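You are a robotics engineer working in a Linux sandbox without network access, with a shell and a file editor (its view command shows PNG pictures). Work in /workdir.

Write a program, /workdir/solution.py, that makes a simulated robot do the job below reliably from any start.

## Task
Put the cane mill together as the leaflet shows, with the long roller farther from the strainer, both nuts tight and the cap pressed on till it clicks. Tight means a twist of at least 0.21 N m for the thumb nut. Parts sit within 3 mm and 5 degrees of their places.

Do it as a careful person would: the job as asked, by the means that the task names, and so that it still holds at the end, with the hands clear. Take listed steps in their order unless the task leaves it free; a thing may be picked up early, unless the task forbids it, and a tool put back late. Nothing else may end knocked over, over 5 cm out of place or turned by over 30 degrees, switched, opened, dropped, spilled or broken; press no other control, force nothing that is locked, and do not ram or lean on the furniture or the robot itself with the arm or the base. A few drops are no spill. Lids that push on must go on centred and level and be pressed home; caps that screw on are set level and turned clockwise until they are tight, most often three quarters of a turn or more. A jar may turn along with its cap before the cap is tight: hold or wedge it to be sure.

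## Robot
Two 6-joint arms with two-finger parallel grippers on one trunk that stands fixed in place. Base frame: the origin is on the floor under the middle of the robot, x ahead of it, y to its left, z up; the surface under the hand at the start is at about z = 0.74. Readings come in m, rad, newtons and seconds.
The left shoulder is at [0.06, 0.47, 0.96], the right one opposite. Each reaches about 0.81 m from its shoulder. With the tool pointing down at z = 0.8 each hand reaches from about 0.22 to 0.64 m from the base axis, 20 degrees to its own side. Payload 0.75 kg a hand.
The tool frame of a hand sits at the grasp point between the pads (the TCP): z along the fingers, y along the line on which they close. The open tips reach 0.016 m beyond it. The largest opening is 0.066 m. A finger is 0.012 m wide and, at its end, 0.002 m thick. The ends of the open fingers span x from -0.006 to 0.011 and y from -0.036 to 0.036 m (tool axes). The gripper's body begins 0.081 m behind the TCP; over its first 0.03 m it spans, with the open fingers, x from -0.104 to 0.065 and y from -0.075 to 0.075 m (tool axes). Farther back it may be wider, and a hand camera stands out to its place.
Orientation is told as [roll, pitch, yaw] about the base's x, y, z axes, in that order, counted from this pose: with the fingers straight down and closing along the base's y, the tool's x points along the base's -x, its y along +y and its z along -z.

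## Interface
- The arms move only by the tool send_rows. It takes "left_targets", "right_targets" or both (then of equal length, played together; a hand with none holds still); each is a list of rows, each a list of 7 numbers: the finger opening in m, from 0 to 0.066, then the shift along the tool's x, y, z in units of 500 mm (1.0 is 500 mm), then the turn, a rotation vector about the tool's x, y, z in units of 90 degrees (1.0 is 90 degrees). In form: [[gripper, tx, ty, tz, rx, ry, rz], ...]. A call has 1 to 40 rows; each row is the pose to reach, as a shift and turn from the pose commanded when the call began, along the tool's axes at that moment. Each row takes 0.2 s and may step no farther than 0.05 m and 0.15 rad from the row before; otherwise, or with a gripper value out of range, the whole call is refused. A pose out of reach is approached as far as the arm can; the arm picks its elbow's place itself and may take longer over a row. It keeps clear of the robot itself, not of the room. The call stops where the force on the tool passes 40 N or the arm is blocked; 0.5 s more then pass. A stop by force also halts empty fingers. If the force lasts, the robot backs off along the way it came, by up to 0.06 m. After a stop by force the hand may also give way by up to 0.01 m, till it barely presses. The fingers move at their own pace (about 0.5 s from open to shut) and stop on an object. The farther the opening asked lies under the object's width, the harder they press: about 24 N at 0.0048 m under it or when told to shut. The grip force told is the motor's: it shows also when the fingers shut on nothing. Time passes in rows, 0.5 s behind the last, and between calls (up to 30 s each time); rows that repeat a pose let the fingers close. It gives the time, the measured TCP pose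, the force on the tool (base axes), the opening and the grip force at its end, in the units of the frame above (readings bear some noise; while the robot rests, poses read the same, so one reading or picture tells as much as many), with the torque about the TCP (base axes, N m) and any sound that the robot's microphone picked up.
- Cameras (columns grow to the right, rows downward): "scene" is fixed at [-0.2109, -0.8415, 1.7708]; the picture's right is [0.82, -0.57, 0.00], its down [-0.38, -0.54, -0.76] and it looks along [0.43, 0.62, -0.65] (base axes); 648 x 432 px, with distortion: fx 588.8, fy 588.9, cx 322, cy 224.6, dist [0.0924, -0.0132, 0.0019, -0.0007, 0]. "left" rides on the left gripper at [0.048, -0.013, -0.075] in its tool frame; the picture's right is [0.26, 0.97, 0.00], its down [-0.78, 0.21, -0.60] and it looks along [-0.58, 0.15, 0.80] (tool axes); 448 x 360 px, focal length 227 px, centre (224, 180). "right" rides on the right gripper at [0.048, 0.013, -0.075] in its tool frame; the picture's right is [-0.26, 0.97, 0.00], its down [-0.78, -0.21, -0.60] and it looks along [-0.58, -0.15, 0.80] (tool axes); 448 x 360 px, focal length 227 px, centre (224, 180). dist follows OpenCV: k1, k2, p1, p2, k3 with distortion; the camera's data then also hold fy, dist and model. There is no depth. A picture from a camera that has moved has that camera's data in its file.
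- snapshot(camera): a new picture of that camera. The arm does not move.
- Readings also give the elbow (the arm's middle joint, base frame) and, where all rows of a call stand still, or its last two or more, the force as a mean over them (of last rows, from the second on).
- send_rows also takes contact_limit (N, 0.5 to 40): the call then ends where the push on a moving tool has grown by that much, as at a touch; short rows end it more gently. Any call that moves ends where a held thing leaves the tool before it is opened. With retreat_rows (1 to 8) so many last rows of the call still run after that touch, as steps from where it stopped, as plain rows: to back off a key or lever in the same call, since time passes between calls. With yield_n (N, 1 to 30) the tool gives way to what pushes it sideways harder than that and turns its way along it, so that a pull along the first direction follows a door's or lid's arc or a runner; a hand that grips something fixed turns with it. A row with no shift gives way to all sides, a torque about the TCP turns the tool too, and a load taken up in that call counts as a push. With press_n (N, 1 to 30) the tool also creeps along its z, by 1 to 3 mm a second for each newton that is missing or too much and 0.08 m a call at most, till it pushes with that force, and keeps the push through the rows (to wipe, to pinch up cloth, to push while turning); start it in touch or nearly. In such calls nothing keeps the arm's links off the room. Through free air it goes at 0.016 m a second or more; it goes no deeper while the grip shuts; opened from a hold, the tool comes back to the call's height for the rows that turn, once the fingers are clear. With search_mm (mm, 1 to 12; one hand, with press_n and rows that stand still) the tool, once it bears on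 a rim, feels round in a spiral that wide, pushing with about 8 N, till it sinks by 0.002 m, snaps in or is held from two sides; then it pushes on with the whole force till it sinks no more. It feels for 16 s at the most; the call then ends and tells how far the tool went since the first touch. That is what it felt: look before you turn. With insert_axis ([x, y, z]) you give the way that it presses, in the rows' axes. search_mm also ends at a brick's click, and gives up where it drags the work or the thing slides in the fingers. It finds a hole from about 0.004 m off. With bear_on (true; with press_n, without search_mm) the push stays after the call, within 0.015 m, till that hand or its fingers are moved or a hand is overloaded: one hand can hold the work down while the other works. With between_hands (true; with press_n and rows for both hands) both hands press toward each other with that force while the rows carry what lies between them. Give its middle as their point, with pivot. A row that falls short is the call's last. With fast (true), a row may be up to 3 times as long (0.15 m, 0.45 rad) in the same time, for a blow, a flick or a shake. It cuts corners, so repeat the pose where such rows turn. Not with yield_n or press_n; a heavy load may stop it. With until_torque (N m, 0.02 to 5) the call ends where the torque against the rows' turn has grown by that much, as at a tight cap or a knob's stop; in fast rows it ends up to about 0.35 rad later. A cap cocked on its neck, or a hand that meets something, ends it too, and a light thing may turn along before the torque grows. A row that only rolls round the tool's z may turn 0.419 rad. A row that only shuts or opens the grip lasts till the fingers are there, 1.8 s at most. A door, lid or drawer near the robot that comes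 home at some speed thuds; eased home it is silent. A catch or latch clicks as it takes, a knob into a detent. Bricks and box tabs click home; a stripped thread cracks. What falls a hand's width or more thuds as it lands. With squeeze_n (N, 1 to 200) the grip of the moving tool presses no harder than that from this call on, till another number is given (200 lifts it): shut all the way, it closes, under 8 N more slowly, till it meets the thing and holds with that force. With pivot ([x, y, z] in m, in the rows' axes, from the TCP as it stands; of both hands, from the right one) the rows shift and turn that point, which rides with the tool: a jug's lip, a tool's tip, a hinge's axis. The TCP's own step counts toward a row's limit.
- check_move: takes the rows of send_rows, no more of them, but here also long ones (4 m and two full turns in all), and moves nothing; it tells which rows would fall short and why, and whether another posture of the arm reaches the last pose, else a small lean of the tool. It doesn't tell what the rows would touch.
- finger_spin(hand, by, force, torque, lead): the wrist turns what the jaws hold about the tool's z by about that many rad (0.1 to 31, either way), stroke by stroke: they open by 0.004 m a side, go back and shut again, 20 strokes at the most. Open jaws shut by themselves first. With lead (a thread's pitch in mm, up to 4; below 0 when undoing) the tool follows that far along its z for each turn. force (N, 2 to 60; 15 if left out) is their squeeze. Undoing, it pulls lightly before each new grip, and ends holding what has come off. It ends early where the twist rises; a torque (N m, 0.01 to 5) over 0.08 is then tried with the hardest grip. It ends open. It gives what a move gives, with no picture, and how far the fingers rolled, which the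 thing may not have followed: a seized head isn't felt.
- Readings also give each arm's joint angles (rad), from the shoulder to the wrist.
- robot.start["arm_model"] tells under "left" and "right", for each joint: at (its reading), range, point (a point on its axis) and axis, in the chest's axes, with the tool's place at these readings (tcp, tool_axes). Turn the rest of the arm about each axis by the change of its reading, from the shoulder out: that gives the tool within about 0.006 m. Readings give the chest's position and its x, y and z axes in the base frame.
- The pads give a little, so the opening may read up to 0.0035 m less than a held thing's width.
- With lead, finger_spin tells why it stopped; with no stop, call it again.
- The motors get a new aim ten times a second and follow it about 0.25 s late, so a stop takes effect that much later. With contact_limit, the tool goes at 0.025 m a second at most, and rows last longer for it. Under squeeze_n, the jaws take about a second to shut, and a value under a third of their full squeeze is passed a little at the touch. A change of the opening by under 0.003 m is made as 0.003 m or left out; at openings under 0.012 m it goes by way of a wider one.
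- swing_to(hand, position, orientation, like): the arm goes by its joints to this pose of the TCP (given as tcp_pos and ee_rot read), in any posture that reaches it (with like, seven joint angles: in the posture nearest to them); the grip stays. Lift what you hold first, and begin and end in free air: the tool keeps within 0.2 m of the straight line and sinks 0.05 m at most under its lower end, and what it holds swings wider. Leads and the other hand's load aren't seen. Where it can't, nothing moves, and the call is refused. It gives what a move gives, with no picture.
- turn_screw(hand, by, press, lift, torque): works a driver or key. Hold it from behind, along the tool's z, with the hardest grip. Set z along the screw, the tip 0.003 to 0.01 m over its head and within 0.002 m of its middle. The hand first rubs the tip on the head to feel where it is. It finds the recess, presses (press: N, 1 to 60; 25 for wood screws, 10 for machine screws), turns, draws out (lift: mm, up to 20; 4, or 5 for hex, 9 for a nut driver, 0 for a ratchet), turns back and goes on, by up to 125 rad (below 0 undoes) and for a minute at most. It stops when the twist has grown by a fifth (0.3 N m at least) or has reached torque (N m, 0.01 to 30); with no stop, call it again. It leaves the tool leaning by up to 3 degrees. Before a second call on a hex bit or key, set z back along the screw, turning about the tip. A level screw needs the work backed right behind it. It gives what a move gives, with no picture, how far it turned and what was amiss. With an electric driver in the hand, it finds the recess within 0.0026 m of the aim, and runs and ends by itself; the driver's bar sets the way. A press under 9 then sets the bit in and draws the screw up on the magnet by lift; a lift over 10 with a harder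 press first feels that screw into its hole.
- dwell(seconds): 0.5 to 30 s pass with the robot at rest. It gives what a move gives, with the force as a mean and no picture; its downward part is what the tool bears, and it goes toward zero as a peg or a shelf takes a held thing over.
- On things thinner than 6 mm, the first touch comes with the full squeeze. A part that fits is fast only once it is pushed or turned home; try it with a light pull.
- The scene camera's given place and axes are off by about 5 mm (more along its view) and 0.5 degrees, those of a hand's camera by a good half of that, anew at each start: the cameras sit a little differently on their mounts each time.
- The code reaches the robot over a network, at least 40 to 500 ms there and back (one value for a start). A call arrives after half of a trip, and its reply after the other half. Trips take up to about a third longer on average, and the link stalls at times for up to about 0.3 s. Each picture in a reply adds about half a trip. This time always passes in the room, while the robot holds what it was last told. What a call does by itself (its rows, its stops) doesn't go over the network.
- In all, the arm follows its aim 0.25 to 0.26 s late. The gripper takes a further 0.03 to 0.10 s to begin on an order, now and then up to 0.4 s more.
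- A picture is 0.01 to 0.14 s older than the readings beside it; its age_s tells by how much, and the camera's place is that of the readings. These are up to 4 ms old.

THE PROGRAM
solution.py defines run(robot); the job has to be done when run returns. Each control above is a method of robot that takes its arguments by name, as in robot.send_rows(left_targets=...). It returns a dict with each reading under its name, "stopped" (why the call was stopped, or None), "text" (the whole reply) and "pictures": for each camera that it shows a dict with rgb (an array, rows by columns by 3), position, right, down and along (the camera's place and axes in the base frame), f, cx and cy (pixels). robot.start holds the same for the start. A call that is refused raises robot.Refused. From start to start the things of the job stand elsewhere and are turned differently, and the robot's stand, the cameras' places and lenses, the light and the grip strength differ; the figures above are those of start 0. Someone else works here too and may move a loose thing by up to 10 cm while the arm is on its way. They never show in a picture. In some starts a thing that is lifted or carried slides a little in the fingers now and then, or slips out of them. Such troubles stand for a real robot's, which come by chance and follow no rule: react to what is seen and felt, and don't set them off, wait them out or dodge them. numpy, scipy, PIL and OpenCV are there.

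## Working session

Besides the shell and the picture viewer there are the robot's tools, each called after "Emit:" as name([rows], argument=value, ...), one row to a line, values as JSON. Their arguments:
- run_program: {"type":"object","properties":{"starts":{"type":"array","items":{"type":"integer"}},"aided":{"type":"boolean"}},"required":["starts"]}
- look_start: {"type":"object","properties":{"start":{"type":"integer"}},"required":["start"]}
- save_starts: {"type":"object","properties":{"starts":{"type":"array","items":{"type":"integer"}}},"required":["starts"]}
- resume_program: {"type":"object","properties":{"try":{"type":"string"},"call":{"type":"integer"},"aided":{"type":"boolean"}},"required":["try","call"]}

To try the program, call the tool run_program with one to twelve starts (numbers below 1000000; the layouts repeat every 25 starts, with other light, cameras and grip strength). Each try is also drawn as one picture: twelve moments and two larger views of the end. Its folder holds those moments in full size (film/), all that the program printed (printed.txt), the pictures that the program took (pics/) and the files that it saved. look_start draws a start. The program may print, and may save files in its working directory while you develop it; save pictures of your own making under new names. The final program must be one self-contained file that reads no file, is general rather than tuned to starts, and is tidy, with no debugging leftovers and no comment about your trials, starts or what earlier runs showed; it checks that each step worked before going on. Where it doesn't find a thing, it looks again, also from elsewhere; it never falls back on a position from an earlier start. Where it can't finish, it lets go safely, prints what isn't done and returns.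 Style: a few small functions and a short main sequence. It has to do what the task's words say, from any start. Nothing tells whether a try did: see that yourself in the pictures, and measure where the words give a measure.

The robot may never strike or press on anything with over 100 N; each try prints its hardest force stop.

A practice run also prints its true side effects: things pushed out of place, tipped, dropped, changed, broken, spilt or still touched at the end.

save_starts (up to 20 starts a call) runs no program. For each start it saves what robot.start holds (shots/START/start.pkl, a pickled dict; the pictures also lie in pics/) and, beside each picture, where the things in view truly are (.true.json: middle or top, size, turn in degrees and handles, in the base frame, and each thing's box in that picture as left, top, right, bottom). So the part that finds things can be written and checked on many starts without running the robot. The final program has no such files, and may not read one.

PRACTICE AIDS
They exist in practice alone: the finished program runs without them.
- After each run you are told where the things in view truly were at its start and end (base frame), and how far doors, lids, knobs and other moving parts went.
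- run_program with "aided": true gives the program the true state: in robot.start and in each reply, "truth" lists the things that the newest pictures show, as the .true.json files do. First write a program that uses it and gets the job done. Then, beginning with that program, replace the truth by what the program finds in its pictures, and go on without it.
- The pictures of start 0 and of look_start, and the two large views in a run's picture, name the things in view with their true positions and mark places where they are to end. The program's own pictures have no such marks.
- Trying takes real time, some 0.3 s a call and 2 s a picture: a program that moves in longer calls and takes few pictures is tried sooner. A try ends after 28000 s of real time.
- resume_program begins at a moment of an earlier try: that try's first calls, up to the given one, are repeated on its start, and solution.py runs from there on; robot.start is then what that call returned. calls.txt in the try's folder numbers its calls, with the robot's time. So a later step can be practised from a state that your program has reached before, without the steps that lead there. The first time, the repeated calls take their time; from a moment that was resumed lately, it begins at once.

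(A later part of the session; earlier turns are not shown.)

```bash
cd /workdir && cat src/f_arm.py src/g_plan.py src/h_calib.py
```

```text
# ---------------------------------------------------------------- moving an arm

OPEN = 0.066
PAD = np.array([3.5, 0, 11]) * MM
ROW_SHIFT, ROW_TURN, MOST_ROWS, SETTLING_ROWS = 0.049, 0.147, 40, 3
STIFFNESS, STRAIN_SHARES = np.array([43, 265, 227, 40, 37, 10]), np.array([1, 1, 0.85, 1, 0.6, 0])
RUNG, RUNGS = 0.02, (0, 1, 3, 5, 8, 11, 14)
REVERSAL_COSTS = np.array([3, 20, 14, 0, 0, 0])


class Arm(Linkage):
    """Moves the tool to true poses, allowing for the slack that friction leaves in each joint."""

    def __init__(self, robot, side):
        super().__init__(robot.start, side)
        self.robot, self.opening, self.burden, self.clicked = robot, OPEN, 0.0, False
        self.read(robot.start)
        self.heading, self.wanted, self.aim = np.zeros(6), self.q, self.q

    def read(self, reply):
        self.reply, self.q = reply, self.angles(reply)
        self.width = reply[self.side + "_gripper_width"]

    @property
    def tool(self):
        return self.true_pose(self.q)

    def slack(self, q, heading):
        """How far the joints stay from their aim while they turn this way."""
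        lever = self.loads(q)
        middle = np.array([0, 0.044 * lever[1], 0.018 * lever[2], 0, 0.001, 0])
        play = np.array([0.0018, 0.002 + 0.033 * lever[1], 0.0063, 0.0013, 0.0028, 0.0024])
        sag = -self.jacobian(q)[2] * self.burden / STIFFNESS
        return middle + sag - heading * (play + np.abs(sag) * [0, 0.49, 0.2, 0.1, 0.1, 0])

    def heading_for(self, q):
        return np.where(np.abs(q - self.wanted) > 0.0003, np.sign(q - self.wanted), self.heading)

    def steps(self, start, end, pace):
        """Joint angles from start to end, no more than a part of a row's length apart."""
        gap = difference(self.forward(end), self.forward(start))
        count = max(np.linalg.norm(gap[:3]) / ROW_SHIFT, np.linalg.norm(gap[3:]) / ROW_TURN, *np.abs(end - start) / 0.2) / pace
        count = int(count) + 1
        while True:
            angles = np.linspace(start, end, count + 1)
            poses = [self.forward(q) for q in angles]
            gaps = np.array([difference(a, b) for a, b in zip(poses, poses[1:])]).reshape(-1, 2, 3)
            if np.all(np.linalg.norm(gaps, axis=2) < [ROW_SHIFT, ROW_TURN]):
                return list(angles[1:])
            count += 1

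    def send(self, aims, openings, **options):
        origin = inverse(self.forward(self.aim))
        shifts = [origin @ self.forward(aim) for aim in aims]
        rows = [[opening, *T[:3, 3] / 0.5, *rotvec(T) / (np.pi / 2)] for opening, T in zip(openings, shifts)]
        try:
            self.read(self.robot.send_rows(**{self.side + "_targets": np.array(rows, float).tolist()}, **options))
        except self.robot.Refused as refusal:
            raise Setback(f"a move was refused: {refusal}") from None
        self.aim, self.opening = aims[-1], openings[-1]
        self.clicked |= "click" in self.reply["text"]
        if "heard" in self.reply["text"]: P('HEARD', extra(self.reply))  # dbg
        if self.reply["stopped"]:
            P('STOPPED', self.reply["stopped"])  # dbg
            self.heading, self.wanted, self.aim = np.zeros(6), self.q, self.q
        return self.reply["stopped"]

    def follow(self, path, opening=None, pace=0.8, free=True, **options):
        """Goes through joint readings. In free air, the readings at the end correct the aim."""
        aims, opening = [self.aim], self.opening if opening is None else opening
        for q in path:
            self.heading = self.heading_for(q)
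            taut = self.wanted - self.slack(self.wanted, self.heading)
            if np.abs(taut - aims[-1]).max() > 0.012:
                aims += self.steps(aims[-1], taut, 1.0)
            aims += self.steps(aims[-1], q - self.slack(q, self.heading), pace)
            self.wanted = q
        aims += aims[-1:] * SETTLING_ROWS
        for first in range(1, len(aims), MOST_ROWS):
            batch = aims[first:first + MOST_ROWS]
            if self.send(batch, [opening] * len(batch), **options):
                raise Setback(self.reply["stopped"])
        if free:
            self.relax()

    def glide(self, T, opening=None, step=0.02, **options):
        """Goes straight to a true pose."""
        start = self.true_pose(self.wanted)
        gap = difference(T, start)
        count = 1 + int(max(np.linalg.norm(gap[:3]) / step, np.linalg.norm(gap[3:]) / 0.1))
        return self.follow([self.readings_for(moved(start, gap[:3] * t, gap[3:] * t)) for t in np.arange(1, count + 1) / count],
                           opening, **options)

    @property
    def steepest(self):
        """The least angle that the shoulder can rise to. Overloaded, it can only hold and sink."""
        return self.q[1] if self.moment(self.q + self.misreading(self.q), self.burden) > SHOULDER_TORQUE else -np.inf

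    def column(self, q):
        """Readings from q upward, a rung apart: straight up where the arm can, else in the shoulder's arc or the elbow's."""
        path, steepest = [q], self.steepest
        while len(path) <= RUNGS[-1]:
            T = self.true_pose(q)
            higher = self.backward(raised(T, RUNG)) - self.misreading(q)
            if self.ease(higher) < -0.15 or (self.burden and higher[1] > q[1] - 0.008):
                higher = self.levelled(q - [0, RUNG / 0.55, 0, 0, 0, 0], T[2, :3])
            if higher[1] < steepest:
                higher = self.levelled(np.r_[q[:2], max(q[2] - RUNG / 0.25, 0.3), q[3:]], T[2, :3])
            path.append(q := higher)
        return path

    def crossing(self, start, end, level):
        """Readings from start to end. An overloaded shoulder rises first; a load is kept level."""
        corner = np.r_[start[0], end[1], start[2:]] if self.burden and end[1] < start[1] else start
        legs = [np.linspace(a, b, int(np.ceil(np.abs(b - a).max() / 0.06)) + 1)[1:] for a, b in ((start, corner), (corner, end))]
        path, ups = np.concatenate(legs + [[end]]), [self.true_pose(q)[2, :3] for q in (start, end)]
        return [self.levelled(q, up) if level else q for q, up in zip(path, unit(np.linspace(*ups, len(path))))]

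    def nearest(self, T, point, moving, leeway):
        """The readings that bring a point of the tool closest to its place in pose T by these joints, and the misfit."""
        q, scale = self.wanted, 1 / np.array([0.00025] * 3 + [leeway[0], *leeway])
        for _ in range(4):
            gap = difference(T @ pose(point), self.true_pose(q) @ pose(point)) * scale
            J = self.jacobian(q + self.misreading(q), point) * scale[:, None] * moving
            q = q + np.linalg.solve(J.T @ J + 4 * np.eye(6), J.T @ gap)
        return q, gap @ gap

    def nudge(self, T, point=PAD, leeway=(0.008, 0.02), opening=None, free=True):
        """A short, exact move of a point of the tool. The tool leans and turns a little rather than let a big joint turn back."""
        choices = []
        for big in itertools.product((1, 0), repeat=3):
            q, misfit = self.nearest(T, point, np.r_[big, 1, 1, 1], leeway)
            heading = self.heading_for(q)
            rising = (heading[1] < 0) * (1e5 if self.steepest > -np.inf else 40)
            choices.append((misfit + sum(big) + rising + (heading != self.heading) @ REVERSAL_COSTS, q))
        q = min(choices, key=lambda choice: choice[0])[1]
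        count = 1 + int(np.linalg.norm(T[:3, 3] - self.true_pose(self.wanted)[:3, 3]) / 0.003)
        return self.follow(np.linspace(self.wanted, q, count + 1)[1:], opening, free=free)

    def swayed(self, aim, point, shifts):
        """The aim changed so that the wrist shifts a point of the tool by each of these level shifts."""
        J = self.jacobian(self.q + self.misreading(self.q), point)[:2, 3:5]
        aims = np.tile(aim, (len(shifts), 1))
        aims[:, 3:5] += np.asarray(shifts)[:, :2] @ J @ np.linalg.inv(J.T @ J + 0.001 * np.eye(2))
        return list(aims)

    def wiggle(self, size, point):
        """Rubs a point of the tool about, quickly along the arm and slowly across it, where the arm is softer."""
        phase, outward = np.linspace(0, 2 * np.pi, 33)[1:, None], about(2, self.q[0])
        shifts = (size + 0.001) * np.sin(8 * phase) * outward[:, 0] + 2 * size * np.sin(phase) * outward[:, 1]
        aims = self.swayed(self.aim, point, shifts) + [self.aim] * SETTLING_ROWS
        return self.send(aims, [self.opening] * len(aims))

    def lean(self, force, point, sways=()):
        """Bears straight down with a point of the tool by straining each joint as that force would, and eases off.

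        Meanwhile the wrist sways that point by these level shifts. Gives the tool's pose under the load.
        """
        strain = self.jacobian(self.q + self.misreading(self.q), point)[2] * -force / STIFFNESS * STRAIN_SHARES
        self.heading = np.where(np.abs(strain) > 0.004, np.sign(strain), self.heading)
        rest = self.q - self.slack(self.q, self.heading)
        aims = self.steps(self.aim, rest, 1) + list(np.linspace(rest, rest + strain, 3 + int(force / 4))[1:])
        for aim in self.swayed(aims[-1], point, sways) if len(sways) else []:
            aims += list(np.linspace(aims[-1], aim, 4)[1:]) + [aim]
        aims += aims[-1:] * SETTLING_ROWS
        self.send(aims, [self.opening] * len(aims))
        pressed = self.tool
        P('  lean', force, self.reply.get(self.side + '_mean force'), extra(self.reply))  # dbg
        aims = list(np.linspace(self.aim, self.q - self.slack(self.q, self.heading), 4)[1:])
        self.send(aims, [self.opening] * len(aims))
        self.wanted = self.q
        return pressed

    def relax(self):
        """Takes the pose that the tool has come to as the one wanted."""
        self.wanted, self.aim = self.q, self.q - self.slack(self.q, self.heading)

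    def grip(self, opening, rows=3):
        self.send([self.aim] * rows, [opening] * rows)

    def view(self, picture, q):
        view = View(picture, self.mount)
        view.mask = finger_mask(view, self.width)
        view.arm, view.q, view.camera = self, q, self.true_pose(q) @ self.mount
        view.picture = picture  # dbg
        return view

    def snapshot(self):
        picture = self.robot.snapshot(camera=self.side)["pictures"][self.side]
        self.q = self.sharpened(self.q, camera_pose(picture) @ inverse(self.given_mount))
        return picture, self.q

    def look(self):
        return self.view(*self.snapshot())


# ---------------------------------------------------------------- choosing grasps and carries

HEADINGS = 24
TILTS = (-45, -30, -15, 0, 10, 20, 28, 35, 41, 50, 60, 70, 80, 90)
FALLEN_TILTS, FROM_BELOW = (*TILTS, -90, -75, -60, 105, 120), range(120, 241, 15)


class Grip:
    """A way to hold a part: where the fingertips end on it and its width there (mm), from which sides and at which tilts (degrees)."""

    def __init__(self, tips, width, tilts, sides=(0,), cost=0.0):
        self.width, self.opening = width * MM, min(OPEN, (width + 12) * MM)
        tilt, heading = (angles.ravel() for angles in np.meshgrid(np.radians(tilts), np.radians(sides)))
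        self.tools = np.array([pose(np.array(tips) * MM - axes @ PAD, axes) for axes in aimed(heading, tilt)])
        self.tools = raised(self.tools, 0.005 * (np.cos(tilt) + np.sign(np.cos(tilt) + 0.3) * np.abs(np.sin(tilt))))
        self.costs = cost + 0.2 * np.abs(wrap(tilt - 0.2, np.pi))


ROLLER_GRIPS = [Grip((0, 0, 55), 47.5, TILTS), Grip((0, 0, 84), 15.6, TILTS, cost=0.3)]
GRIPS = {
    "bush": [Grip((0, 0, 8.5), 31.5, FALLEN_TILTS), Grip((0, 0, 10), 23.4, FROM_BELOW), Grip((0, 0, 17.5), 31.5, FROM_BELOW, cost=0.1)],
    "strainer": [Grip((0, 0, 27), 12, FALLEN_TILTS), Grip((0, 0, 16), 41, (105, -105, *FROM_BELOW), cost=0.3)],
    LONG: ROLLER_GRIPS,
    SHORT: ROLLER_GRIPS,
    "guide": [Grip((15, 0, 66), 52, FALLEN_TILTS, (0, 180)), Grip((15, 0, 72.5), 4, TILTS, (90, 270), 0.2)],
    "bridge": [Grip((0, 0, 1.5), 48, TILTS, (90,))],
    "nut": [Grip((0, 0, 5), 30, FALLEN_TILTS), Grip((0, 0, 14.5), 30, FROM_BELOW)],
    "gear": [Grip((0, 0, 12), 26, TILTS, range(0, 90, 15)), Grip((0, 0, 10), 60.6, (90, 105, *FROM_BELOW), (0, 30, 60), 0.3)],
    "crank": [Grip((0, 0, 3), 26.4, TILTS, (0, 180)), Grip((106.9, 0, 30), 21.2, TILTS, (90, 270), 1.0)],
    "cap": [Grip((0, 0, 4), 24.4, FALLEN_TILTS), Grip((0, 0, 12), 24.4, FROM_BELOW)],
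}
SYMMETRY = {"guide": 1, "crank": 1, "bridge": 2, "gear": 4}


def spins(T, count):
    return T @ np.array([pose(yaw=2 * np.pi * k / count) for k in range(count)])


def turns_of(kind, T):
    """The poses in which a part fills the same room as in T."""
    return spins(T, SYMMETRY.get(kind, HEADINGS))


def merits(arm, terrain, tools, opening, rise, most=1):
    """How well the arm reaches each tool pose from above and keeps clear there: 1 is well, under 0 not at all."""
    merit = np.minimum(arm.ease(arm.backward(tools)), arm.ease(arm.backward(raised(tools, rise))) + 0.15)
    merit = np.minimum(merit, most - 1.5 * np.abs(tools[:, 2, 1]))
    near = np.flatnonzero(merit > -0.2)
    if len(near):
        merit[near] = np.minimum(merit[near], (arm.clearance(terrain, tools[near], gripper_balls(opening)) - 0.001) / 0.008)
    return merit


@functools.cache
def fitting(kind, grip, up):
    """Which of a grip's tool poses can come down on the part without touching it, when this direction of it points up."""
    T = pose([0, 0, TABLE_Z + 0.4], Rotation.align_vectors([UP], [up])[0].as_matrix())
    return Terrain([SHAPES[kind].at(T)], (-0.24, -0.24), (320, 320)).clearance(T @ grip.tools, gripper_balls(grip.opening)) > 0.002


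def grasp_merits(arm, terrain, kind, grip, poses, rise):
    """The merit of each of a grip's tool poses (columns) with the part in each of these poses (rows)."""
    tools = poses[:, None] @ grip.tools
    sound = (np.abs(tools[..., 2, 1]) < 0.6) & (tools[..., 2, 2] < 0.1)
    for row in np.flatnonzero(sound.any(1)):
        sound[row] &= fitting(kind, grip, tuple(np.round(poses[row, 2, :3] * 20)))
    merit = np.full(sound.shape, -1.0)
    merit[sound] = merits(arm, terrain, tools[sound], grip.opening, rise)
    return merit


class Carries:
    """The best carry of a part from each of some starts (rows) to each of some goals (columns).

    The hand has to reach from drop to rise over the goal. An overloaded shoulder must not have to rise for it.
    """

    def __init__(self, cell, part, starts, goals, drop=0.0, rise=0.03, hover=0.0):
        self.part, self.starts, self.goals, self.ways = part, starts, goals, []
        self.scores, self.picks = np.full((len(starts), len(goals)), -1.0), np.zeros((len(starts), len(goals)), int)
        terrain = cell.terrain(part)
        for arm, grip in itertools.product(cell.arms, GRIPS[part.kind]):
            here = grasp_merits(arm, terrain, part.kind, grip, starts, 0.03)
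            there = grasp_merits(arm, terrain, part.kind, grip, raised(goals, drop), rise - drop) if here.max() > 0 else here
            for k in np.flatnonzero((here.max(0) > 0) & (there.max(0) > 0)):
                first, last = arm.backward(starts @ grip.tools[k]), arm.backward(raised(goals, hover) @ grip.tools[k])
                steepest = np.where(arm.moment(first, WEIGHTS.get(part.kind, 0)) > SHOULDER_TORQUE - 0.3, first[:, 1], -9)
                worst = np.minimum(np.minimum.outer(here[:, k], there[:, k]), (last[:, 1] - steepest[:, None]) / 0.04)
                bonus = 0.3 * np.exp(-grip.costs[k] / 0.3) + 0.1 * np.exp(-np.abs(first[:, None, 3] - last[:, 3]) / 2) + cell.whim()
                score = np.where(worst > 0, worst + 0.1 * np.add.outer(here[:, k], there[:, k]) + bonus * np.minimum(1, 2 * worst), -1)
                self.picks[score > self.scores] = len(self.ways)
                self.scores = np.maximum(self.scores, score)
                self.ways.append((arm, grip, grip.tools[k]))

    def plan(self, goal, score, seat=None):
        start = self.scores[:, goal].argmax()
        return Plan(score, self.part, *self.ways[self.picks[start, goal]], self.starts[start], self.goals[goal], seat)


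Plan = collections.namedtuple("Plan", "score part arm grip tool start goal seat")


def to_seat(cell, part, starts, seat):
    return Carries(cell, part, starts, cell.goals(seat), seat.drop - 0.0025, seat.rise, 0.1 * (part.kind in WEIGHTS))


def plan_direct(cell, part, seat):
    carries = to_seat(cell, part, turns_of(part.kind, part.pose), seat)
    scores = carries.scores.max(0)
    return carries.plan(scores.argmax(), scores.max(), seat) if scores.max() > 0 else None


def plan_relay(cell, part, seat):
    """A carry to a free spot from which the seat can be reached, or toward one; a fallen part is turned as far upright as can be."""
    handy, count = None, SYMMETRY.get(part.kind, HEADINGS)
    for tilt in (0, 90, 105, 180) if tilt_of(part.pose) > 0.5 else (0,):
        spots = cell.spots(part, np.radians(tilt))
        if not len(spots):
            continue
        onward = to_seat(cell, part, spots, seat).scores.max(1)
        if tilt == 0:
            alike = np.c_[spots[:, :2, 3], np.rint(np.arctan2(spots[:, 1, 0], spots[:, 0, 0]) * HEADINGS / (2 * np.pi)) % (HEADINGS // count)]
            groups = np.unique(alike, axis=0, return_inverse=True)[1].ravel()
            onward = ndimage.maximum(onward, groups, np.arange(groups.max() + 1))[groups]
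            handy = np.unique(spots[onward > 0.7 * onward.max(), :2, 3], axis=0)
        if handy is None or not len(handy):
            return None
        carries = Carries(cell, part, turns_of(part.kind, part.pose), spots)
        first = carries.scores.max(0)
        away = np.linalg.norm(spots[:, None, :2, 3] - handy, axis=2).min(1) + 0.1 * np.linalg.norm(spots[:, :2, 3] - part.pose[:2, 3], axis=1)
        scores = np.where(first > 0, np.minimum(first, np.maximum(onward, 0.02)) + 0.1 * np.minimum(first, 0.5) - away, -9)
        P(' relay', tilt, len(spots), 'first %.2f onward %.2f' % (first[scores.argmax()], onward[scores.argmax()]), mm(spots[scores.argmax(), :2, 3]))  # dbg
        if first.max() > 0:
            return carries.plan(scores.argmax(), 0.4 * scores.max())
    return None


def choose(cell, seat):
    """The best next carry toward filling a seat. A part that has fallen into the mill goes first."""
    loose = cell.loose(seat.kind)
    for parts in ([part for part in loose if cell.on_mill(part)], loose):
        plans = list(filter(None, (plan_direct(cell, part, seat) for part in parts)))
        if not any(plan.score > 0.5 for plan in plans):
            plans += filter(None, (plan_relay(cell, part, seat) for part in parts))
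        if plans:
            return max(plans, key=lambda plan: plan.score)
    raise Setback(f"no {seat.kind} is within reach")


# ---------------------------------------------------------------- learning the arms' errors

ERROR_SPREAD = np.r_[np.full(6, 0.04), np.full(4, 0.02)]
SIGHTING_SPREAD = np.repeat([0.0005, 0.002], 3)
MILL_MIDDLE = pose([0, 0, 0.06])


def finger_edges(opening):
    lines = np.array([[[8.6, 0.2, 16], [-1.2, 0.15, 16]], [[8.6, 1.2, 16], [14.9, 14.9, -15]],
                      [[-1.2, 0.15, 16], [-15.5, 4, -25]]]) * MM + [0, opening / 2, 0]
    lines = np.r_[lines, lines * [1, -1, 1]]
    return Shape(np.concatenate([lines, np.tile([UP, -UP], (len(lines), 1, 1))], 1))


def find_mount(arm, pictures):
    """Places the hand's camera by where it sees the open fingers; the pictures' mean blurs all else."""
    view = View({**pictures[0], "rgb": np.mean([picture["rgb"] for picture in pictures], 0)}, arm.given_mount)
    edges, doubt = finger_edges(OPEN), [0.005] * 3 + [0.004] * 3
    fits = [fit(edges, pose(unit(view.eye) * depth), [view], doubt, search=20, reaches=(6, 4, 2)) for depth in np.arange(-15, 16, 3) * MM]
    T, found, _ = fit(edges, max(fits, key=lambda result: result[1])[0], [view], doubt, reaches=(2,))
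    arm.mount = inverse(T) @ arm.given_mount
    return found


def sighting(view, mill, search):
    """The mill's pose in a camera's frame, and a matrix that weighs a misfit of it; None if it shows poorly."""
    doubt = np.repeat([0.005, 0.015], 3) * (1 + search / 12)
    T, found, count = max((fit(BASE, moved(mill, turn=view.camera[:3, 2] * roll), [view], doubt, search=search, reaches=(8, 6, 4, 2)[search == 0:])
                           for roll in ((-0.06, 0, 0.06) if search > 20 else (0,))), key=lambda result: result[1])
    if found < 0.4 or count < 80:
        return None
    points, normals, _ = outline(BASE.at(T), view)
    J = np.einsum("ni,nij->nj", normals, pixel_jacobian(view, points, (T @ MILL_MIDDLE)[:3, 3])) / 2
    spread = np.linalg.inv(J.T @ J + np.eye(6)) + np.diag(SIGHTING_SPREAD ** 2)
    return view.arm, view.q, inverse(view.camera) @ T, np.linalg.inv(np.linalg.cholesky(spread))


def adjust(arms, sightings, mill):
    """Sets the arms' errors so that their sightings agree on the mill's pose, and gives that pose."""
    prior = 1 / np.r_[ERROR_SPREAD, ERROR_SPREAD, 0.05, 0.05, 0.05] ** 2
    for tolerance in np.geomspace(60, 3, 7):
        H, g = np.diag(prior), -prior * np.r_[arms[0].errors, arms[1].errors, 0, 0, 0]
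        for arm, q, seen, weights in sightings:
            T = arm.true_pose(q) @ arm.mount @ seen @ MILL_MIDDLE
            joints = arm.jacobian(q + arm.misreading(q), (arm.mount @ seen @ MILL_MIDDLE)[:3, 3])
            J, first = np.zeros((6, 23)), 10 * arms.index(arm)
            J[:, first:first + 10] = np.c_[joints, (joints * arm.loads(q))[:, 1:5]]
            J[[0, 1, 5], [20, 21, 22]] = -1
            J, gap = weights @ J, weights @ difference(mill @ MILL_MIDDLE, T)
            trust = 1 / (1 + gap @ gap / tolerance ** 2)
            H, g = H + trust * J.T @ J, g + trust * J.T @ gap
        step = np.linalg.solve(H, g)
        arms[0].errors, arms[1].errors = arms[0].errors + step[:10], arms[1].errors + step[10:20]
        mill = moved(mill, [*step[20:22], 0], UP * step[22])
    return mill


def calibrate(arms, views, mill):
    """Learns the arms' errors from their views of the mill, and gives the mill's pose."""
    for search in (42, 10, 0):
        sightings = list(filter(None, (sighting(view, mill, search) for view in views)))
        mill = adjust(arms, sightings, mill)
        P('calib', len(sightings), 'rms', np.round([np.median(np.linalg.norm([w @ difference(mill @ MILL_MIDDLE, a.true_pose(q) @ a.mount @ z @ MILL_MIDDLE) for a, q, z, w in sightings if a is b], axis=1)) for b in arms], 1), mm(mill[:2, 3]))  # dbg
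        for view in views:
            view.camera = view.arm.true_pose(view.q) @ view.arm.mount
    if any(sum(seen[0] is arm for seen in sightings) < 4 for arm in arms):
        raise Setback("the mill does not show well enough")
    return mill
```

```bash
cd /workdir && cat src/i_cell.py src/j_find.py
```

```text
# ---------------------------------------------------------------- the work place

class Seat:
    """A part's place in the mill, the heights over it at which the part may catch, the height to let go at (mm),
    and the roller whose shaft it goes over."""

    def __init__(self, kind, place, gates, drop=3.5, shaft=None):
        self.kind, self.place, self.gates, self.drop = kind, pose(np.array(place) * MM), np.array(gates) * MM, drop * MM
        self.rise, self.shaft = self.gates[0] + 0.012, shaft


SEATS = ([Seat("bush", (0, y, 47), [11], 9) for y in (SEAT_Y, -SEAT_Y)] + [Seat("strainer", (-46.2, -71.9, 31.7), [12])]
         + [Seat(SHORT, (0, -SEAT_Y, 50.3), [16.5]), Seat(LONG, (0, SEAT_Y, 50.3), [16.5])]
         + [Seat("guide", (-51, 0, 43.6), [15]), Seat("bridge", (0, 0, 136), [70, 25])]
         + [Seat("bush", (0, SEAT_Y, 135.9), [70, 59], 15, LONG), Seat("bush", (0, -SEAT_Y, 135.9), [42], 15, SHORT)]
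         + [Seat("nut", (0, y, 146.6), [14], 10) for y in (POST_Y, -POST_Y)]
         + [Seat("gear", (0, SEAT_Y, 156), [49.5, 39], 4, LONG), Seat("gear", (0, -SEAT_Y, 156), [21.6], 4, SHORT)]
         + [Seat("crank", (0, SEAT_Y, 178), [27.5, 17], 4, LONG), Seat("cap", (0, SEAT_Y, 195), [10.5], 7, LONG)])
KEYED, THREAD = ("gear", "crank"), 7.5 * MM


class Part:
    """A part as it was last seen or left. A nut's height is the length of thread that it has yet to run down."""

    def __init__(self, kind, T):
        self.kind, self.pose, self.seat, self.height = kind, T, None, THREAD

    @property
    def shape(self):
        return SHAPES[self.kind].at(self.pose)


def lookalikes(kind, T):
    """The poses that a part may truly have when it seems from afar to have this one."""
    twists = {"gear": (0, -30, 30), "nut": (0, -12, 12), LONG: range(-45, 45, 15), SHORT: range(-45, 45, 15)}.get(kind, (0,))
    poses = [T @ pose(yaw=np.radians(twist)) for twist in twists]
    flipped = pose(UP * edge_points(SHAPES[kind])[:, 2].max(), about(0, np.pi))
    return poses + [twisted @ flipped for twisted in poses if kind in ("bush", "nut", "cap", "gear")]


class Cell:
    """The two arms and what is known of the things on the table."""

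    def __init__(self, robot):
        self.arms = [Arm(robot, side) for side in ("left", "right")]
        self.busy, self.hold = self.arms[1], None
        self.mill, self.table, self.area, self.parts, self.fixtures = None, None, None, [], []
        self.setbacks, self.dice = 0, np.random.default_rng(0)

    def whim(self):
        """A chance share in a choice's score, so that a way that fails is not tried over and over."""
        return self.dice.uniform(0, 0.12 * self.setbacks)

    def loose(self, kind):
        return [part for part in self.parts if part.kind == kind and not part.seat]

    def seated(self, kind):
        return [part for part in self.parts if part.kind == kind and part.seat]

    def occupant(self, seat):
        return next((part for part in self.parts if part.seat is seat), None)

    def missing(self):
        return list((collections.Counter(seat.kind for seat in SEATS) - collections.Counter(part.kind for part in self.parts)).elements())

    def on_mill(self, part):
        return np.all(np.abs(apply(inverse(self.mill), part.pose[:3, 3])[:2] - TRAY.mean(0) * MM) < np.ptp(TRAY, axis=0) * MM / 2)

    def shapes(self, without=None):
        return [UNKNOWN if self.mill is None else BASE.at(self.mill)] + [part.shape for part in self.parts if part is not without]

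    def terrain(self, without=None):
        return Terrain([STAND] + self.fixtures + self.shapes(without))

    def assembly(self, without=None):
        """The mill as far as it is built, in its own frame."""
        return sum((part.shape.at(inverse(self.mill)) for part in self.parts if part.seat and part is not without), BASE)

    def goals(self, seat):
        """The poses in which a part fits a seat."""
        T = self.mill @ seat.place
        return spins(pose(T[:3, 3], self.seated(seat.shaft)[0].pose[:3, :3]), 4) if seat.kind in KEYED else turns_of(seat.kind, T)

    def spots(self, part, tilt):
        """Poses in which a part, so tilted, would lie on the table and clear of the other things."""
        balls = load_balls(SHAPES[part.kind])
        attitudes = [about(2, 2 * np.pi * k / HEADINGS) @ about(1, side) for side in {tilt, -tilt} for k in range(HEADINGS)]
        points = [balls[:, :3] @ R.T for R in attitudes]
        places = np.stack(np.meshgrid(*(np.arange(low, high, 0.045) for low, high in zip(*self.area))), -1).reshape(-1, 2)
        terrain, spots = self.terrain(part), []
        for R, body in zip(attitudes, points):
            middle = (body.min(0) + body.max(0)) / 2
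            free = terrain.gaps(np.c_[places, np.full(len(places), TABLE_Z + 0.02)][:, None] + (body - middle)[::3] * [1, 1, 0]).min(1) > 0.0199
            spots += [pose([*place - middle[:2], TABLE_Z - body[:, 2].min()], R) for place in places[free]]
        return np.array(spots)

    def travel(self, arm, T, terrain, load=None, rungs=RUNGS[1:]):
        """Rises, crosses over and comes down to a tool pose, by the way that keeps clearest."""
        balls = gripper_balls(OPEN) if load is None else np.r_[gripper_balls(arm.width), load_balls(load)]

        def risks(path):
            return 5 * np.exp(-arm.clearance(terrain, np.array([arm.true_pose(q) for q in path]), balls) / 0.008)

        up, down = arm.column(arm.q), arm.column(arm.readings_for(T))
        up_risks, down_risks, ways = *(np.cumsum(np.minimum(risks(path), 1) + 0.05) for path in (up, down)), []
        for i, j in itertools.product(rungs, rungs):
            if all(up_risks[i] + down_risks[j] < way[0] for way in ways):
                across = arm.crossing(up[i], down[j], load is not None)
                ways.append((up_risks[i] + risks(across).sum() + down_risks[j], up[1:i + 1], across, down[:j][::-1]))
        _, rise, across, descent = min(ways, key=lambda way: way[0])
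        if rungs[0]: P(' travel risk %.1f' % _, len(rise), len(descent))  # dbg
        arm.follow(rise + across, pace=0.6 if arm.burden else 0.8 if descent else 0.95)
        if descent or (load is None and arm.opening < OPEN):
            arm.follow(descent, OPEN if load is None else None)

    def park(self, arm):
        self.travel(arm, pose([0.3, arm.shoulder[1] * 0.95, 1.08], aimed(0, 0.2)), self.terrain(), rungs=RUNGS)

    def use(self, arm):
        if self.busy is not arm:
            self.park(self.busy)
        self.busy = arm

    def sight_mill(self, view, guess, cover=None, doubt=1.0, without=None):
        """Where this arm, in this posture, sees the mill."""
        T, found, _ = fit(self.assembly(without), guess, [view], np.repeat([0.003, 0.008], 3) * doubt, cover, search=5 * (doubt > 0.5), reaches=(4, 3, 2))
        note('mill', self.busy, view, 'base', T, found, self); self.found = found  # dbg
        if found < 0.3 and doubt > 0.5:
            raise Setback("the mill is not where it was")
        return T

    def sight_part(self, view, part, guesses, doubt, search):
        """Finds a loose part anew from close by, or else forgets it."""
        near = [other.shape for other in self.parts if other is not part and np.linalg.norm(other.pose[:3, 3] - part.pose[:3, 3]) < 0.2]
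        sway = 0.008 if abs(np.cos(tilt_of(part.pose))) > 0.995 else 0.08
        T, found, _ = max((fit(SHAPES[part.kind], guess, [view], [doubt, doubt, 0.004, sway, sway, 8 * doubt], sum(near, BASE.at(self.mill)),
                               search=search, reaches=(6, 4, 3, 2)) for guess in guesses), key=lambda result: result[1])
        note('table', self.busy, view, part.kind, T, found, self)  # dbg
        P(' see', mm(difference(T, part.pose)), 'f %.2f' % found)  # dbg
        if found < 0.42:
            self.parts.remove(part)
            raise Setback(f"the {part.kind} is not where it was")
        part.pose = T

    def sight_turn(self, view, part, seen, cover):
        """Measures how a seated roller or gear is turned. Gives its pose as the arm sees it."""
        place, others = seen @ inverse(self.mill) @ part.pose, self.assembly(part).at(seen) + cover
        period = np.pi / 2 if part.kind in SHAFT_ENDS else np.pi / 6
        T, found, count = max((fit(SHAFT_ENDS.get(part.kind, SHAPES[part.kind]), place @ pose(yaw=yaw), [view],
                                   [0.0007, 0.0007, 0.001, 0.001, 0.001, 0.15], others, search=2, reaches=(3, 2, 2))
                               for yaw in np.arange(-3, 3) * period / 6), key=lambda result: result[1])
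        P('  turn', part.kind, mm(difference(T, place)), 'f %.2f' % found, count, 'yaw %.0f' % np.degrees(yaw_of(T))); truth(part)  # dbg
        note('shaft', self.busy, view, part.kind, T, found, self)  # dbg
        if found < 0.45 or count < 25:
            return place
        part.pose = part.pose @ pose(yaw=yaw_of(inverse(place) @ T))
        return T


# ---------------------------------------------------------------- finding things in many pictures at once

# Means and spreads of lightness, red over green, yellow over blue (logarithms against the table's) and of roughness.
COLOURS = {"table": [(-0.05, 0.005, 0.015, 0.1), (0.1, 0.025, 0.04, 0.2)],
           "steel": [(-0.4, -0.025, -0.05, 0.5), (0.3, 0.035, 0.075, 0.35)],
           "black": [(-1.5, -0.05, -0.12, 0.6), (0.4, 0.04, 0.06, 0.4)],
           "green": [(-0.9, -0.65, -0.11, 0.5), (0.4, 0.2, 0.07, 0.5)],
           "red": [(-0.75, 1.0, 0.45, 0.5), (0.35, 0.3, 0.17, 0.5)],
           "bronze": [(-0.6, 0.22, 0.55, 0.5), (0.5, 0.12, 0.22, 0.5)]}
PAINT = {"bridge": "green", "crank": "green", "gear": "black", "nut": "black", "bush": "bronze", "cap": "red"}
LOOKS_ALIKE = {"guide": 2 * np.pi, "crank": 2 * np.pi, "bridge": np.pi, "gear": np.pi / 2}
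OVERHEAD = View({"rgb": np.zeros((480, 480, 3), np.uint8), "f": 1000, "cx": 240, "cy": 240}, pose(UP, np.diag([1, -1, -1])))


def traits(view):
    """Each pixel's share in the colours and the way its edge would run if level, weighted by how steeply it looks down."""
    flat = (np.stack(np.meshgrid(*map(np.arange, view.mask.shape[::-1])), -1) - view.centre) / view.focal
    rays = np.dstack([flat, np.ones(view.mask.shape)]) @ view.camera[:3, :3].T
    weight = np.maximum(-unit(rays)[..., 2], 0) ** 4 * ~view.mask / (view.eye[2] - TABLE_Z) ** 2
    ground = view.eye + rays * (TABLE_Z - view.eye[2]) / np.minimum(rays[..., 2:], -1e-3)
    rgb = cv2.GaussianBlur(view.rgb.astype(np.float32), (0, 0), 0.6) + 4
    dx, dy = (slope * SLOPE_UNIT for slope in view.slopes)
    energy = np.sum(dx * dx + dy * dy, -1)
    rough = cv2.GaussianBlur(energy / (energy + 0.04 ** 2), (0, 0), 1.5)
    samples = rgb[(weight > 0) & (rough < 0.3) & (np.abs(ground[..., 0] - 0.5) < 0.2) & (np.abs(ground[..., 1]) < 0.48)]
    if len(samples) < 3000:
        samples, weight = rgb.reshape(-1, 3), 0 * weight
    warmth = samples[:, 0] - samples[:, 2]
    tints = np.log(rgb / np.median(samples[warmth >= np.median(warmth)], 0)) @ [[1 / 3, 1, 0.5], [1 / 3, -1, 0.5], [1 / 3, 0, -1]]
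    shares = np.dstack([(1 + np.sum(((np.dstack([tints, rough]) - mean) / spread) ** 2, -1) / 6) ** -5 / np.prod(spread)
                        for mean, spread in COLOURS.values()])
    right, down, along = view.camera[0, :3] + 1j * view.camera[1, :3]
    doubled = np.sum((dx * (right - flat[..., :1] * along) + dy * (down - flat[..., 1:] * along)) ** 2, -1)
    doubled *= energy / (energy + 0.07 ** 2) / (np.abs(doubled) + 1e-12)
    layers = np.dstack([shares / shares.sum(-1, keepdims=True), doubled.real, doubled.imag, np.ones_like(weight)])
    return cv2.pyrDown((layers * weight[..., None]).astype(np.float32))


def inner_points(shape, count):
    """Points spread through a shape's solids."""
    corners = edge_points(shape)
    points = np.random.default_rng(0).uniform(corners.min(0), corners.max(0), (30 * count, 3))
    inside = np.any(np.all(np.c_[points, np.ones(len(points))] @ shape.solids.transpose(0, 2, 1) < -0.0005, 2), 0)
    return points[inside][:count]


def attitudes(shape, tilts, sides=1, period=2 * np.pi):
    """Rotations in families: a shape tilted (degrees) to so many sides, each with the yaws to try; on end they repeat by the period."""
    radius = np.linalg.norm(np.ptp(edge_points(shape), axis=0)) / 2
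    return [(about(1, np.radians(tilt)) @ about(2, 2 * np.pi * side / sides), np.arange(0, 2 * np.pi if tilt % 180 else period, 0.01 / radius))
            for tilt in tilts for side in range(sides if tilt % 180 else 1)]


class Volume:
    """What the views agree on, at each point of the room over the table."""
    CELL, CORNER, SIZE = np.array([3, 3, 4]) * MM, np.array([0.13, -0.66, TABLE_Z]), (240, 440)

    def __init__(self, views, height):
        self.views, images = views, [traits(view) for view in views]
        self.layers = np.zeros((len(COLOURS) + 2, *self.SIZE, int(height / self.CELL[2]) + 1), np.int8)
        for level in range(self.layers.shape[-1]):
            total = 0
            for view, image in zip(views, images):
                plane = np.c_[[0, self.CELL[1], 0], [self.CELL[0], 0, 0], self.CORNER + level * self.CELL * UP - view.eye]
                matrix = np.diag([0.5, 0.5, 1]) @ view.lens @ view.camera[:3, :3].T @ plane
                total += cv2.warpPerspective(image, matrix, self.SIZE[::-1], flags=cv2.INTER_LINEAR | cv2.WARP_INVERSE_MAP)
            self.layers[..., level] = np.moveaxis(100 * total[..., :-1] / (total[..., -1:] + 0.3), -1, 0)
        bare = cv2.morphologyEx((self.layers[0, ..., 0] > 50).astype(np.uint8), cv2.MORPH_OPEN, np.ones((9, 9), np.uint8))
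        border = max(cv2.findContours(bare, cv2.RETR_EXTERNAL, cv2.CHAIN_APPROX_SIMPLE)[0], key=cv2.contourArea)
        self.table = np.argwhere(cv2.fillConvexPoly(np.zeros_like(bare), cv2.convexHull(border), 1)) * self.CELL[:2] + self.CORNER[:2]

    def read(self, layer, places, offsets):
        """A layer's values (0 to 1) at each offset (columns) from each place (rows)."""
        cells, steps = (np.rint(points / self.CELL).astype(np.int32) for points in (places - self.CORNER, offsets))
        _, _, width, height = self.layers.shape
        columns = ((cells[:, 0] * width + cells[:, 1]) * height)[:, None] + (steps[:, 0] * width + steps[:, 1]) * height
        return np.take(self.layers[layer], columns + np.clip(cells[:, 2:] + steps[:, 2], 0, height - 1), mode="clip") * np.float32(0.01)

    def explain(self, shape, colour):
        """Fades a colour around a thing that accounts for it."""
        corners = np.rint((edge_points(shape) - self.CORNER) / self.CELL).astype(np.int32)[:, 1::-1]
        area = cv2.fillConvexPoly(np.zeros(self.SIZE, np.uint8), cv2.convexHull(corners.copy()), 1)
        self.layers[list(COLOURS).index(colour), cv2.dilate(area, np.ones((7, 7), np.uint8)) > 0] //= 3

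    def search(self, shape, colour, families, terrain, count, places):
        """The likeliest poses, best first, of a shape that rests on the terrain."""
        layer, body = list(COLOURS).index(colour), inner_points(shape, 40)
        middle, hull, found = body.mean(0), load_balls(shape)[:, :3], []
        places = np.c_[places, terrain.heights(places)]
        paint = self.read(layer, places, np.outer(np.arange(4, 40, 8) * MM, UP)).max(1)
        coarse = np.all(np.rint((places - self.CORNER) / self.CELL)[:, :2] % 2 == 0, 1)
        places = places[(paint > 0.25) & (coarse | (len(families) == 1))]
        for tilted, yaws in families:
            feet = (hull - middle) @ tilted.T
            feet = feet[np.argsort(feet[:, 2])][::1 + len(feet) // 80]
            T = pose(-tilted @ middle - feet[0] * UP, tilted)
            edges, normals, _ = outline(shape.at(T), OVERHEAD, spacing=4)
            edges, normals = edges[::1 + len(edges) // 70], normals[::1 + len(edges) // 70] @ [1, -1j]
            for R in about(2, yaws):
                at = np.c_[places[:, :2], terrain.rest(places, (feet - feet[0] * UP) @ R.T)]
                paint = self.read(layer, at, apply(T, body) @ R.T).mean(1)
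                at, paint = at[paint > 0.2], paint[paint > 0.2]
                doubled = (normals * (R[0, 0] + 1j * R[1, 0])) ** 2 / len(edges)
                scores = paint * (0.15 * paint + self.read(-2, at, edges @ R.T) @ doubled.real + self.read(-1, at, edges @ R.T) @ doubled.imag)
                found += [(scores[i], pose(at[i], R) @ T) for i in peaks(at, scores, count)]
        ends = np.array([apply(T, [hull.min(0), hull.max(0)]).ravel() for _, T in found])
        return [found[i] for i in peaks(ends, np.array([score for score, _ in found]), count, 0.03)]


def peaks(places, scores, count, apart=0.02):
    scores, best = scores.copy(), []
    while len(best) < count and len(scores) and scores.max() > 0:
        best.append(scores.argmax())
        scores[np.linalg.norm(places - places[best[-1]], axis=1) < apart] = 0
    return best


def best_views(views, T, count, others=Shape()):
    """The views that show most of a place, from nearest and steepest."""
    points = T[:3, 3] + np.r_[np.c_[0.025 * polygon(6), np.zeros(6)], [0.03 * UP]]

    def worth(view):
        sight = view.eye - T[:3, 3]
        shown = view.shows(view.project(points)) & ~hidden(others.solids, view.eye, points)
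        return shown.mean() ** 2 * (sight @ view.camera[:3, 2] < 0) * sight[2] / (sight @ sight)
    return sorted(views, key=worth)[-count:]


def find_mill(views):
    """Where one arm's views show the mill, and how well it fits there."""
    volume = Volume(views, 0.06)
    guesses = volume.search(BASE, "steel", attitudes(BASE, [0]), Terrain([]), 8, volume.table[::3])
    fits = [fit(BASE, T, [view], [0.01] * 3 + [0.05] * 3, search=15, reaches=(8, 6, 4, 2))
            for _, T in guesses for view in best_views(views, T, 2)]
    T, found, _ = max(fits, key=lambda result: result[1] * min(result[2], 150), default=(pose(), 0, 0))
    return pose([*T[:2, 3], TABLE_Z], yaw=yaw_of(T)), found


def find_fixtures(volume, mill):
    """The leaflet, which stands behind the mill, and the rollers' holder."""
    ground, fixtures = Terrain([BASE.at(mill)]), []
    behind = volume.table[volume.table[:, 0] > mill[0, 3] + 0.1]
    for score, T in volume.search(LEAFLET_FOOT, "steel", [(np.eye(3), np.arange(-0.6, 0.6, 0.03))], ground, 1, behind):
        fixtures += [LEAFLET.at(T)] * int(score > 0.12)
    free = volume.table[Terrain(fixtures).heights(volume.table) < TABLE_Z + 0.001]
    for score, T in volume.search(HOLDER, "bronze", attitudes(HOLDER, [0], period=np.pi), ground, 1, free):
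        fixtures += [HOLDER.at(T)] * int(score > 0.25)
    return fixtures, free


def find_part(volume, kind, terrain, others, places, fallen, hints=()):
    """Where a part of this kind shows best, upright or also fallen, and how well it fits there."""
    shape, sides = SHAPES[kind], 4 if kind in ("guide", "bridge", "crank") else 1
    middle, guesses, matches = pose(inner_points(shape, 40).mean(0)), [(0.3, T, 0.03) for T in hints], [(0, pose(), 0)]
    for tilts, sway, count in [([0], 0.01, 6), (range(60, 121, 10) if kind in WEIGHTS else range(15, 181, 15), 0.15, 14)][:1 + fallen]:
        families = attitudes(shape, tilts, sides, LOOKS_ALIKE.get(kind, 0.01))
        guesses += [(score, T, sway) for score, T in volume.search(shape, PAINT.get(kind, "steel"), families, terrain, count, places)]
    for score, T, sway in guesses:
        T, found, count = fit(shape.at(inverse(middle)), T @ middle, best_views(volume.views, T @ middle, 5, others),
                              [0.006, 0.006, 0.003, sway, sway, 0.15], others, search=4, reaches=(4, 3, 2))
        found *= min(1, count / 60)
        matches.append((found * score ** 0.25 * (1 - sway), T @ inverse(middle), found))
    find_part.matches = matches  # dbg
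    return max(matches, key=lambda match: match[0])[1:]


def longest(rollers, views, others):
    """Which of these rollers' poses shows the long one's shaft best."""
    end = loft(square(5.1), [(1, 128), (1, 144.7)]) + PIN
    return np.argmax([fit(end, T, best_views(views, T @ pose(0.13 * UP), 5, others), [0.002] * 3 + [0.01, 0.01, 0.3], others, search=2)[1]
                      for T in rollers])
```

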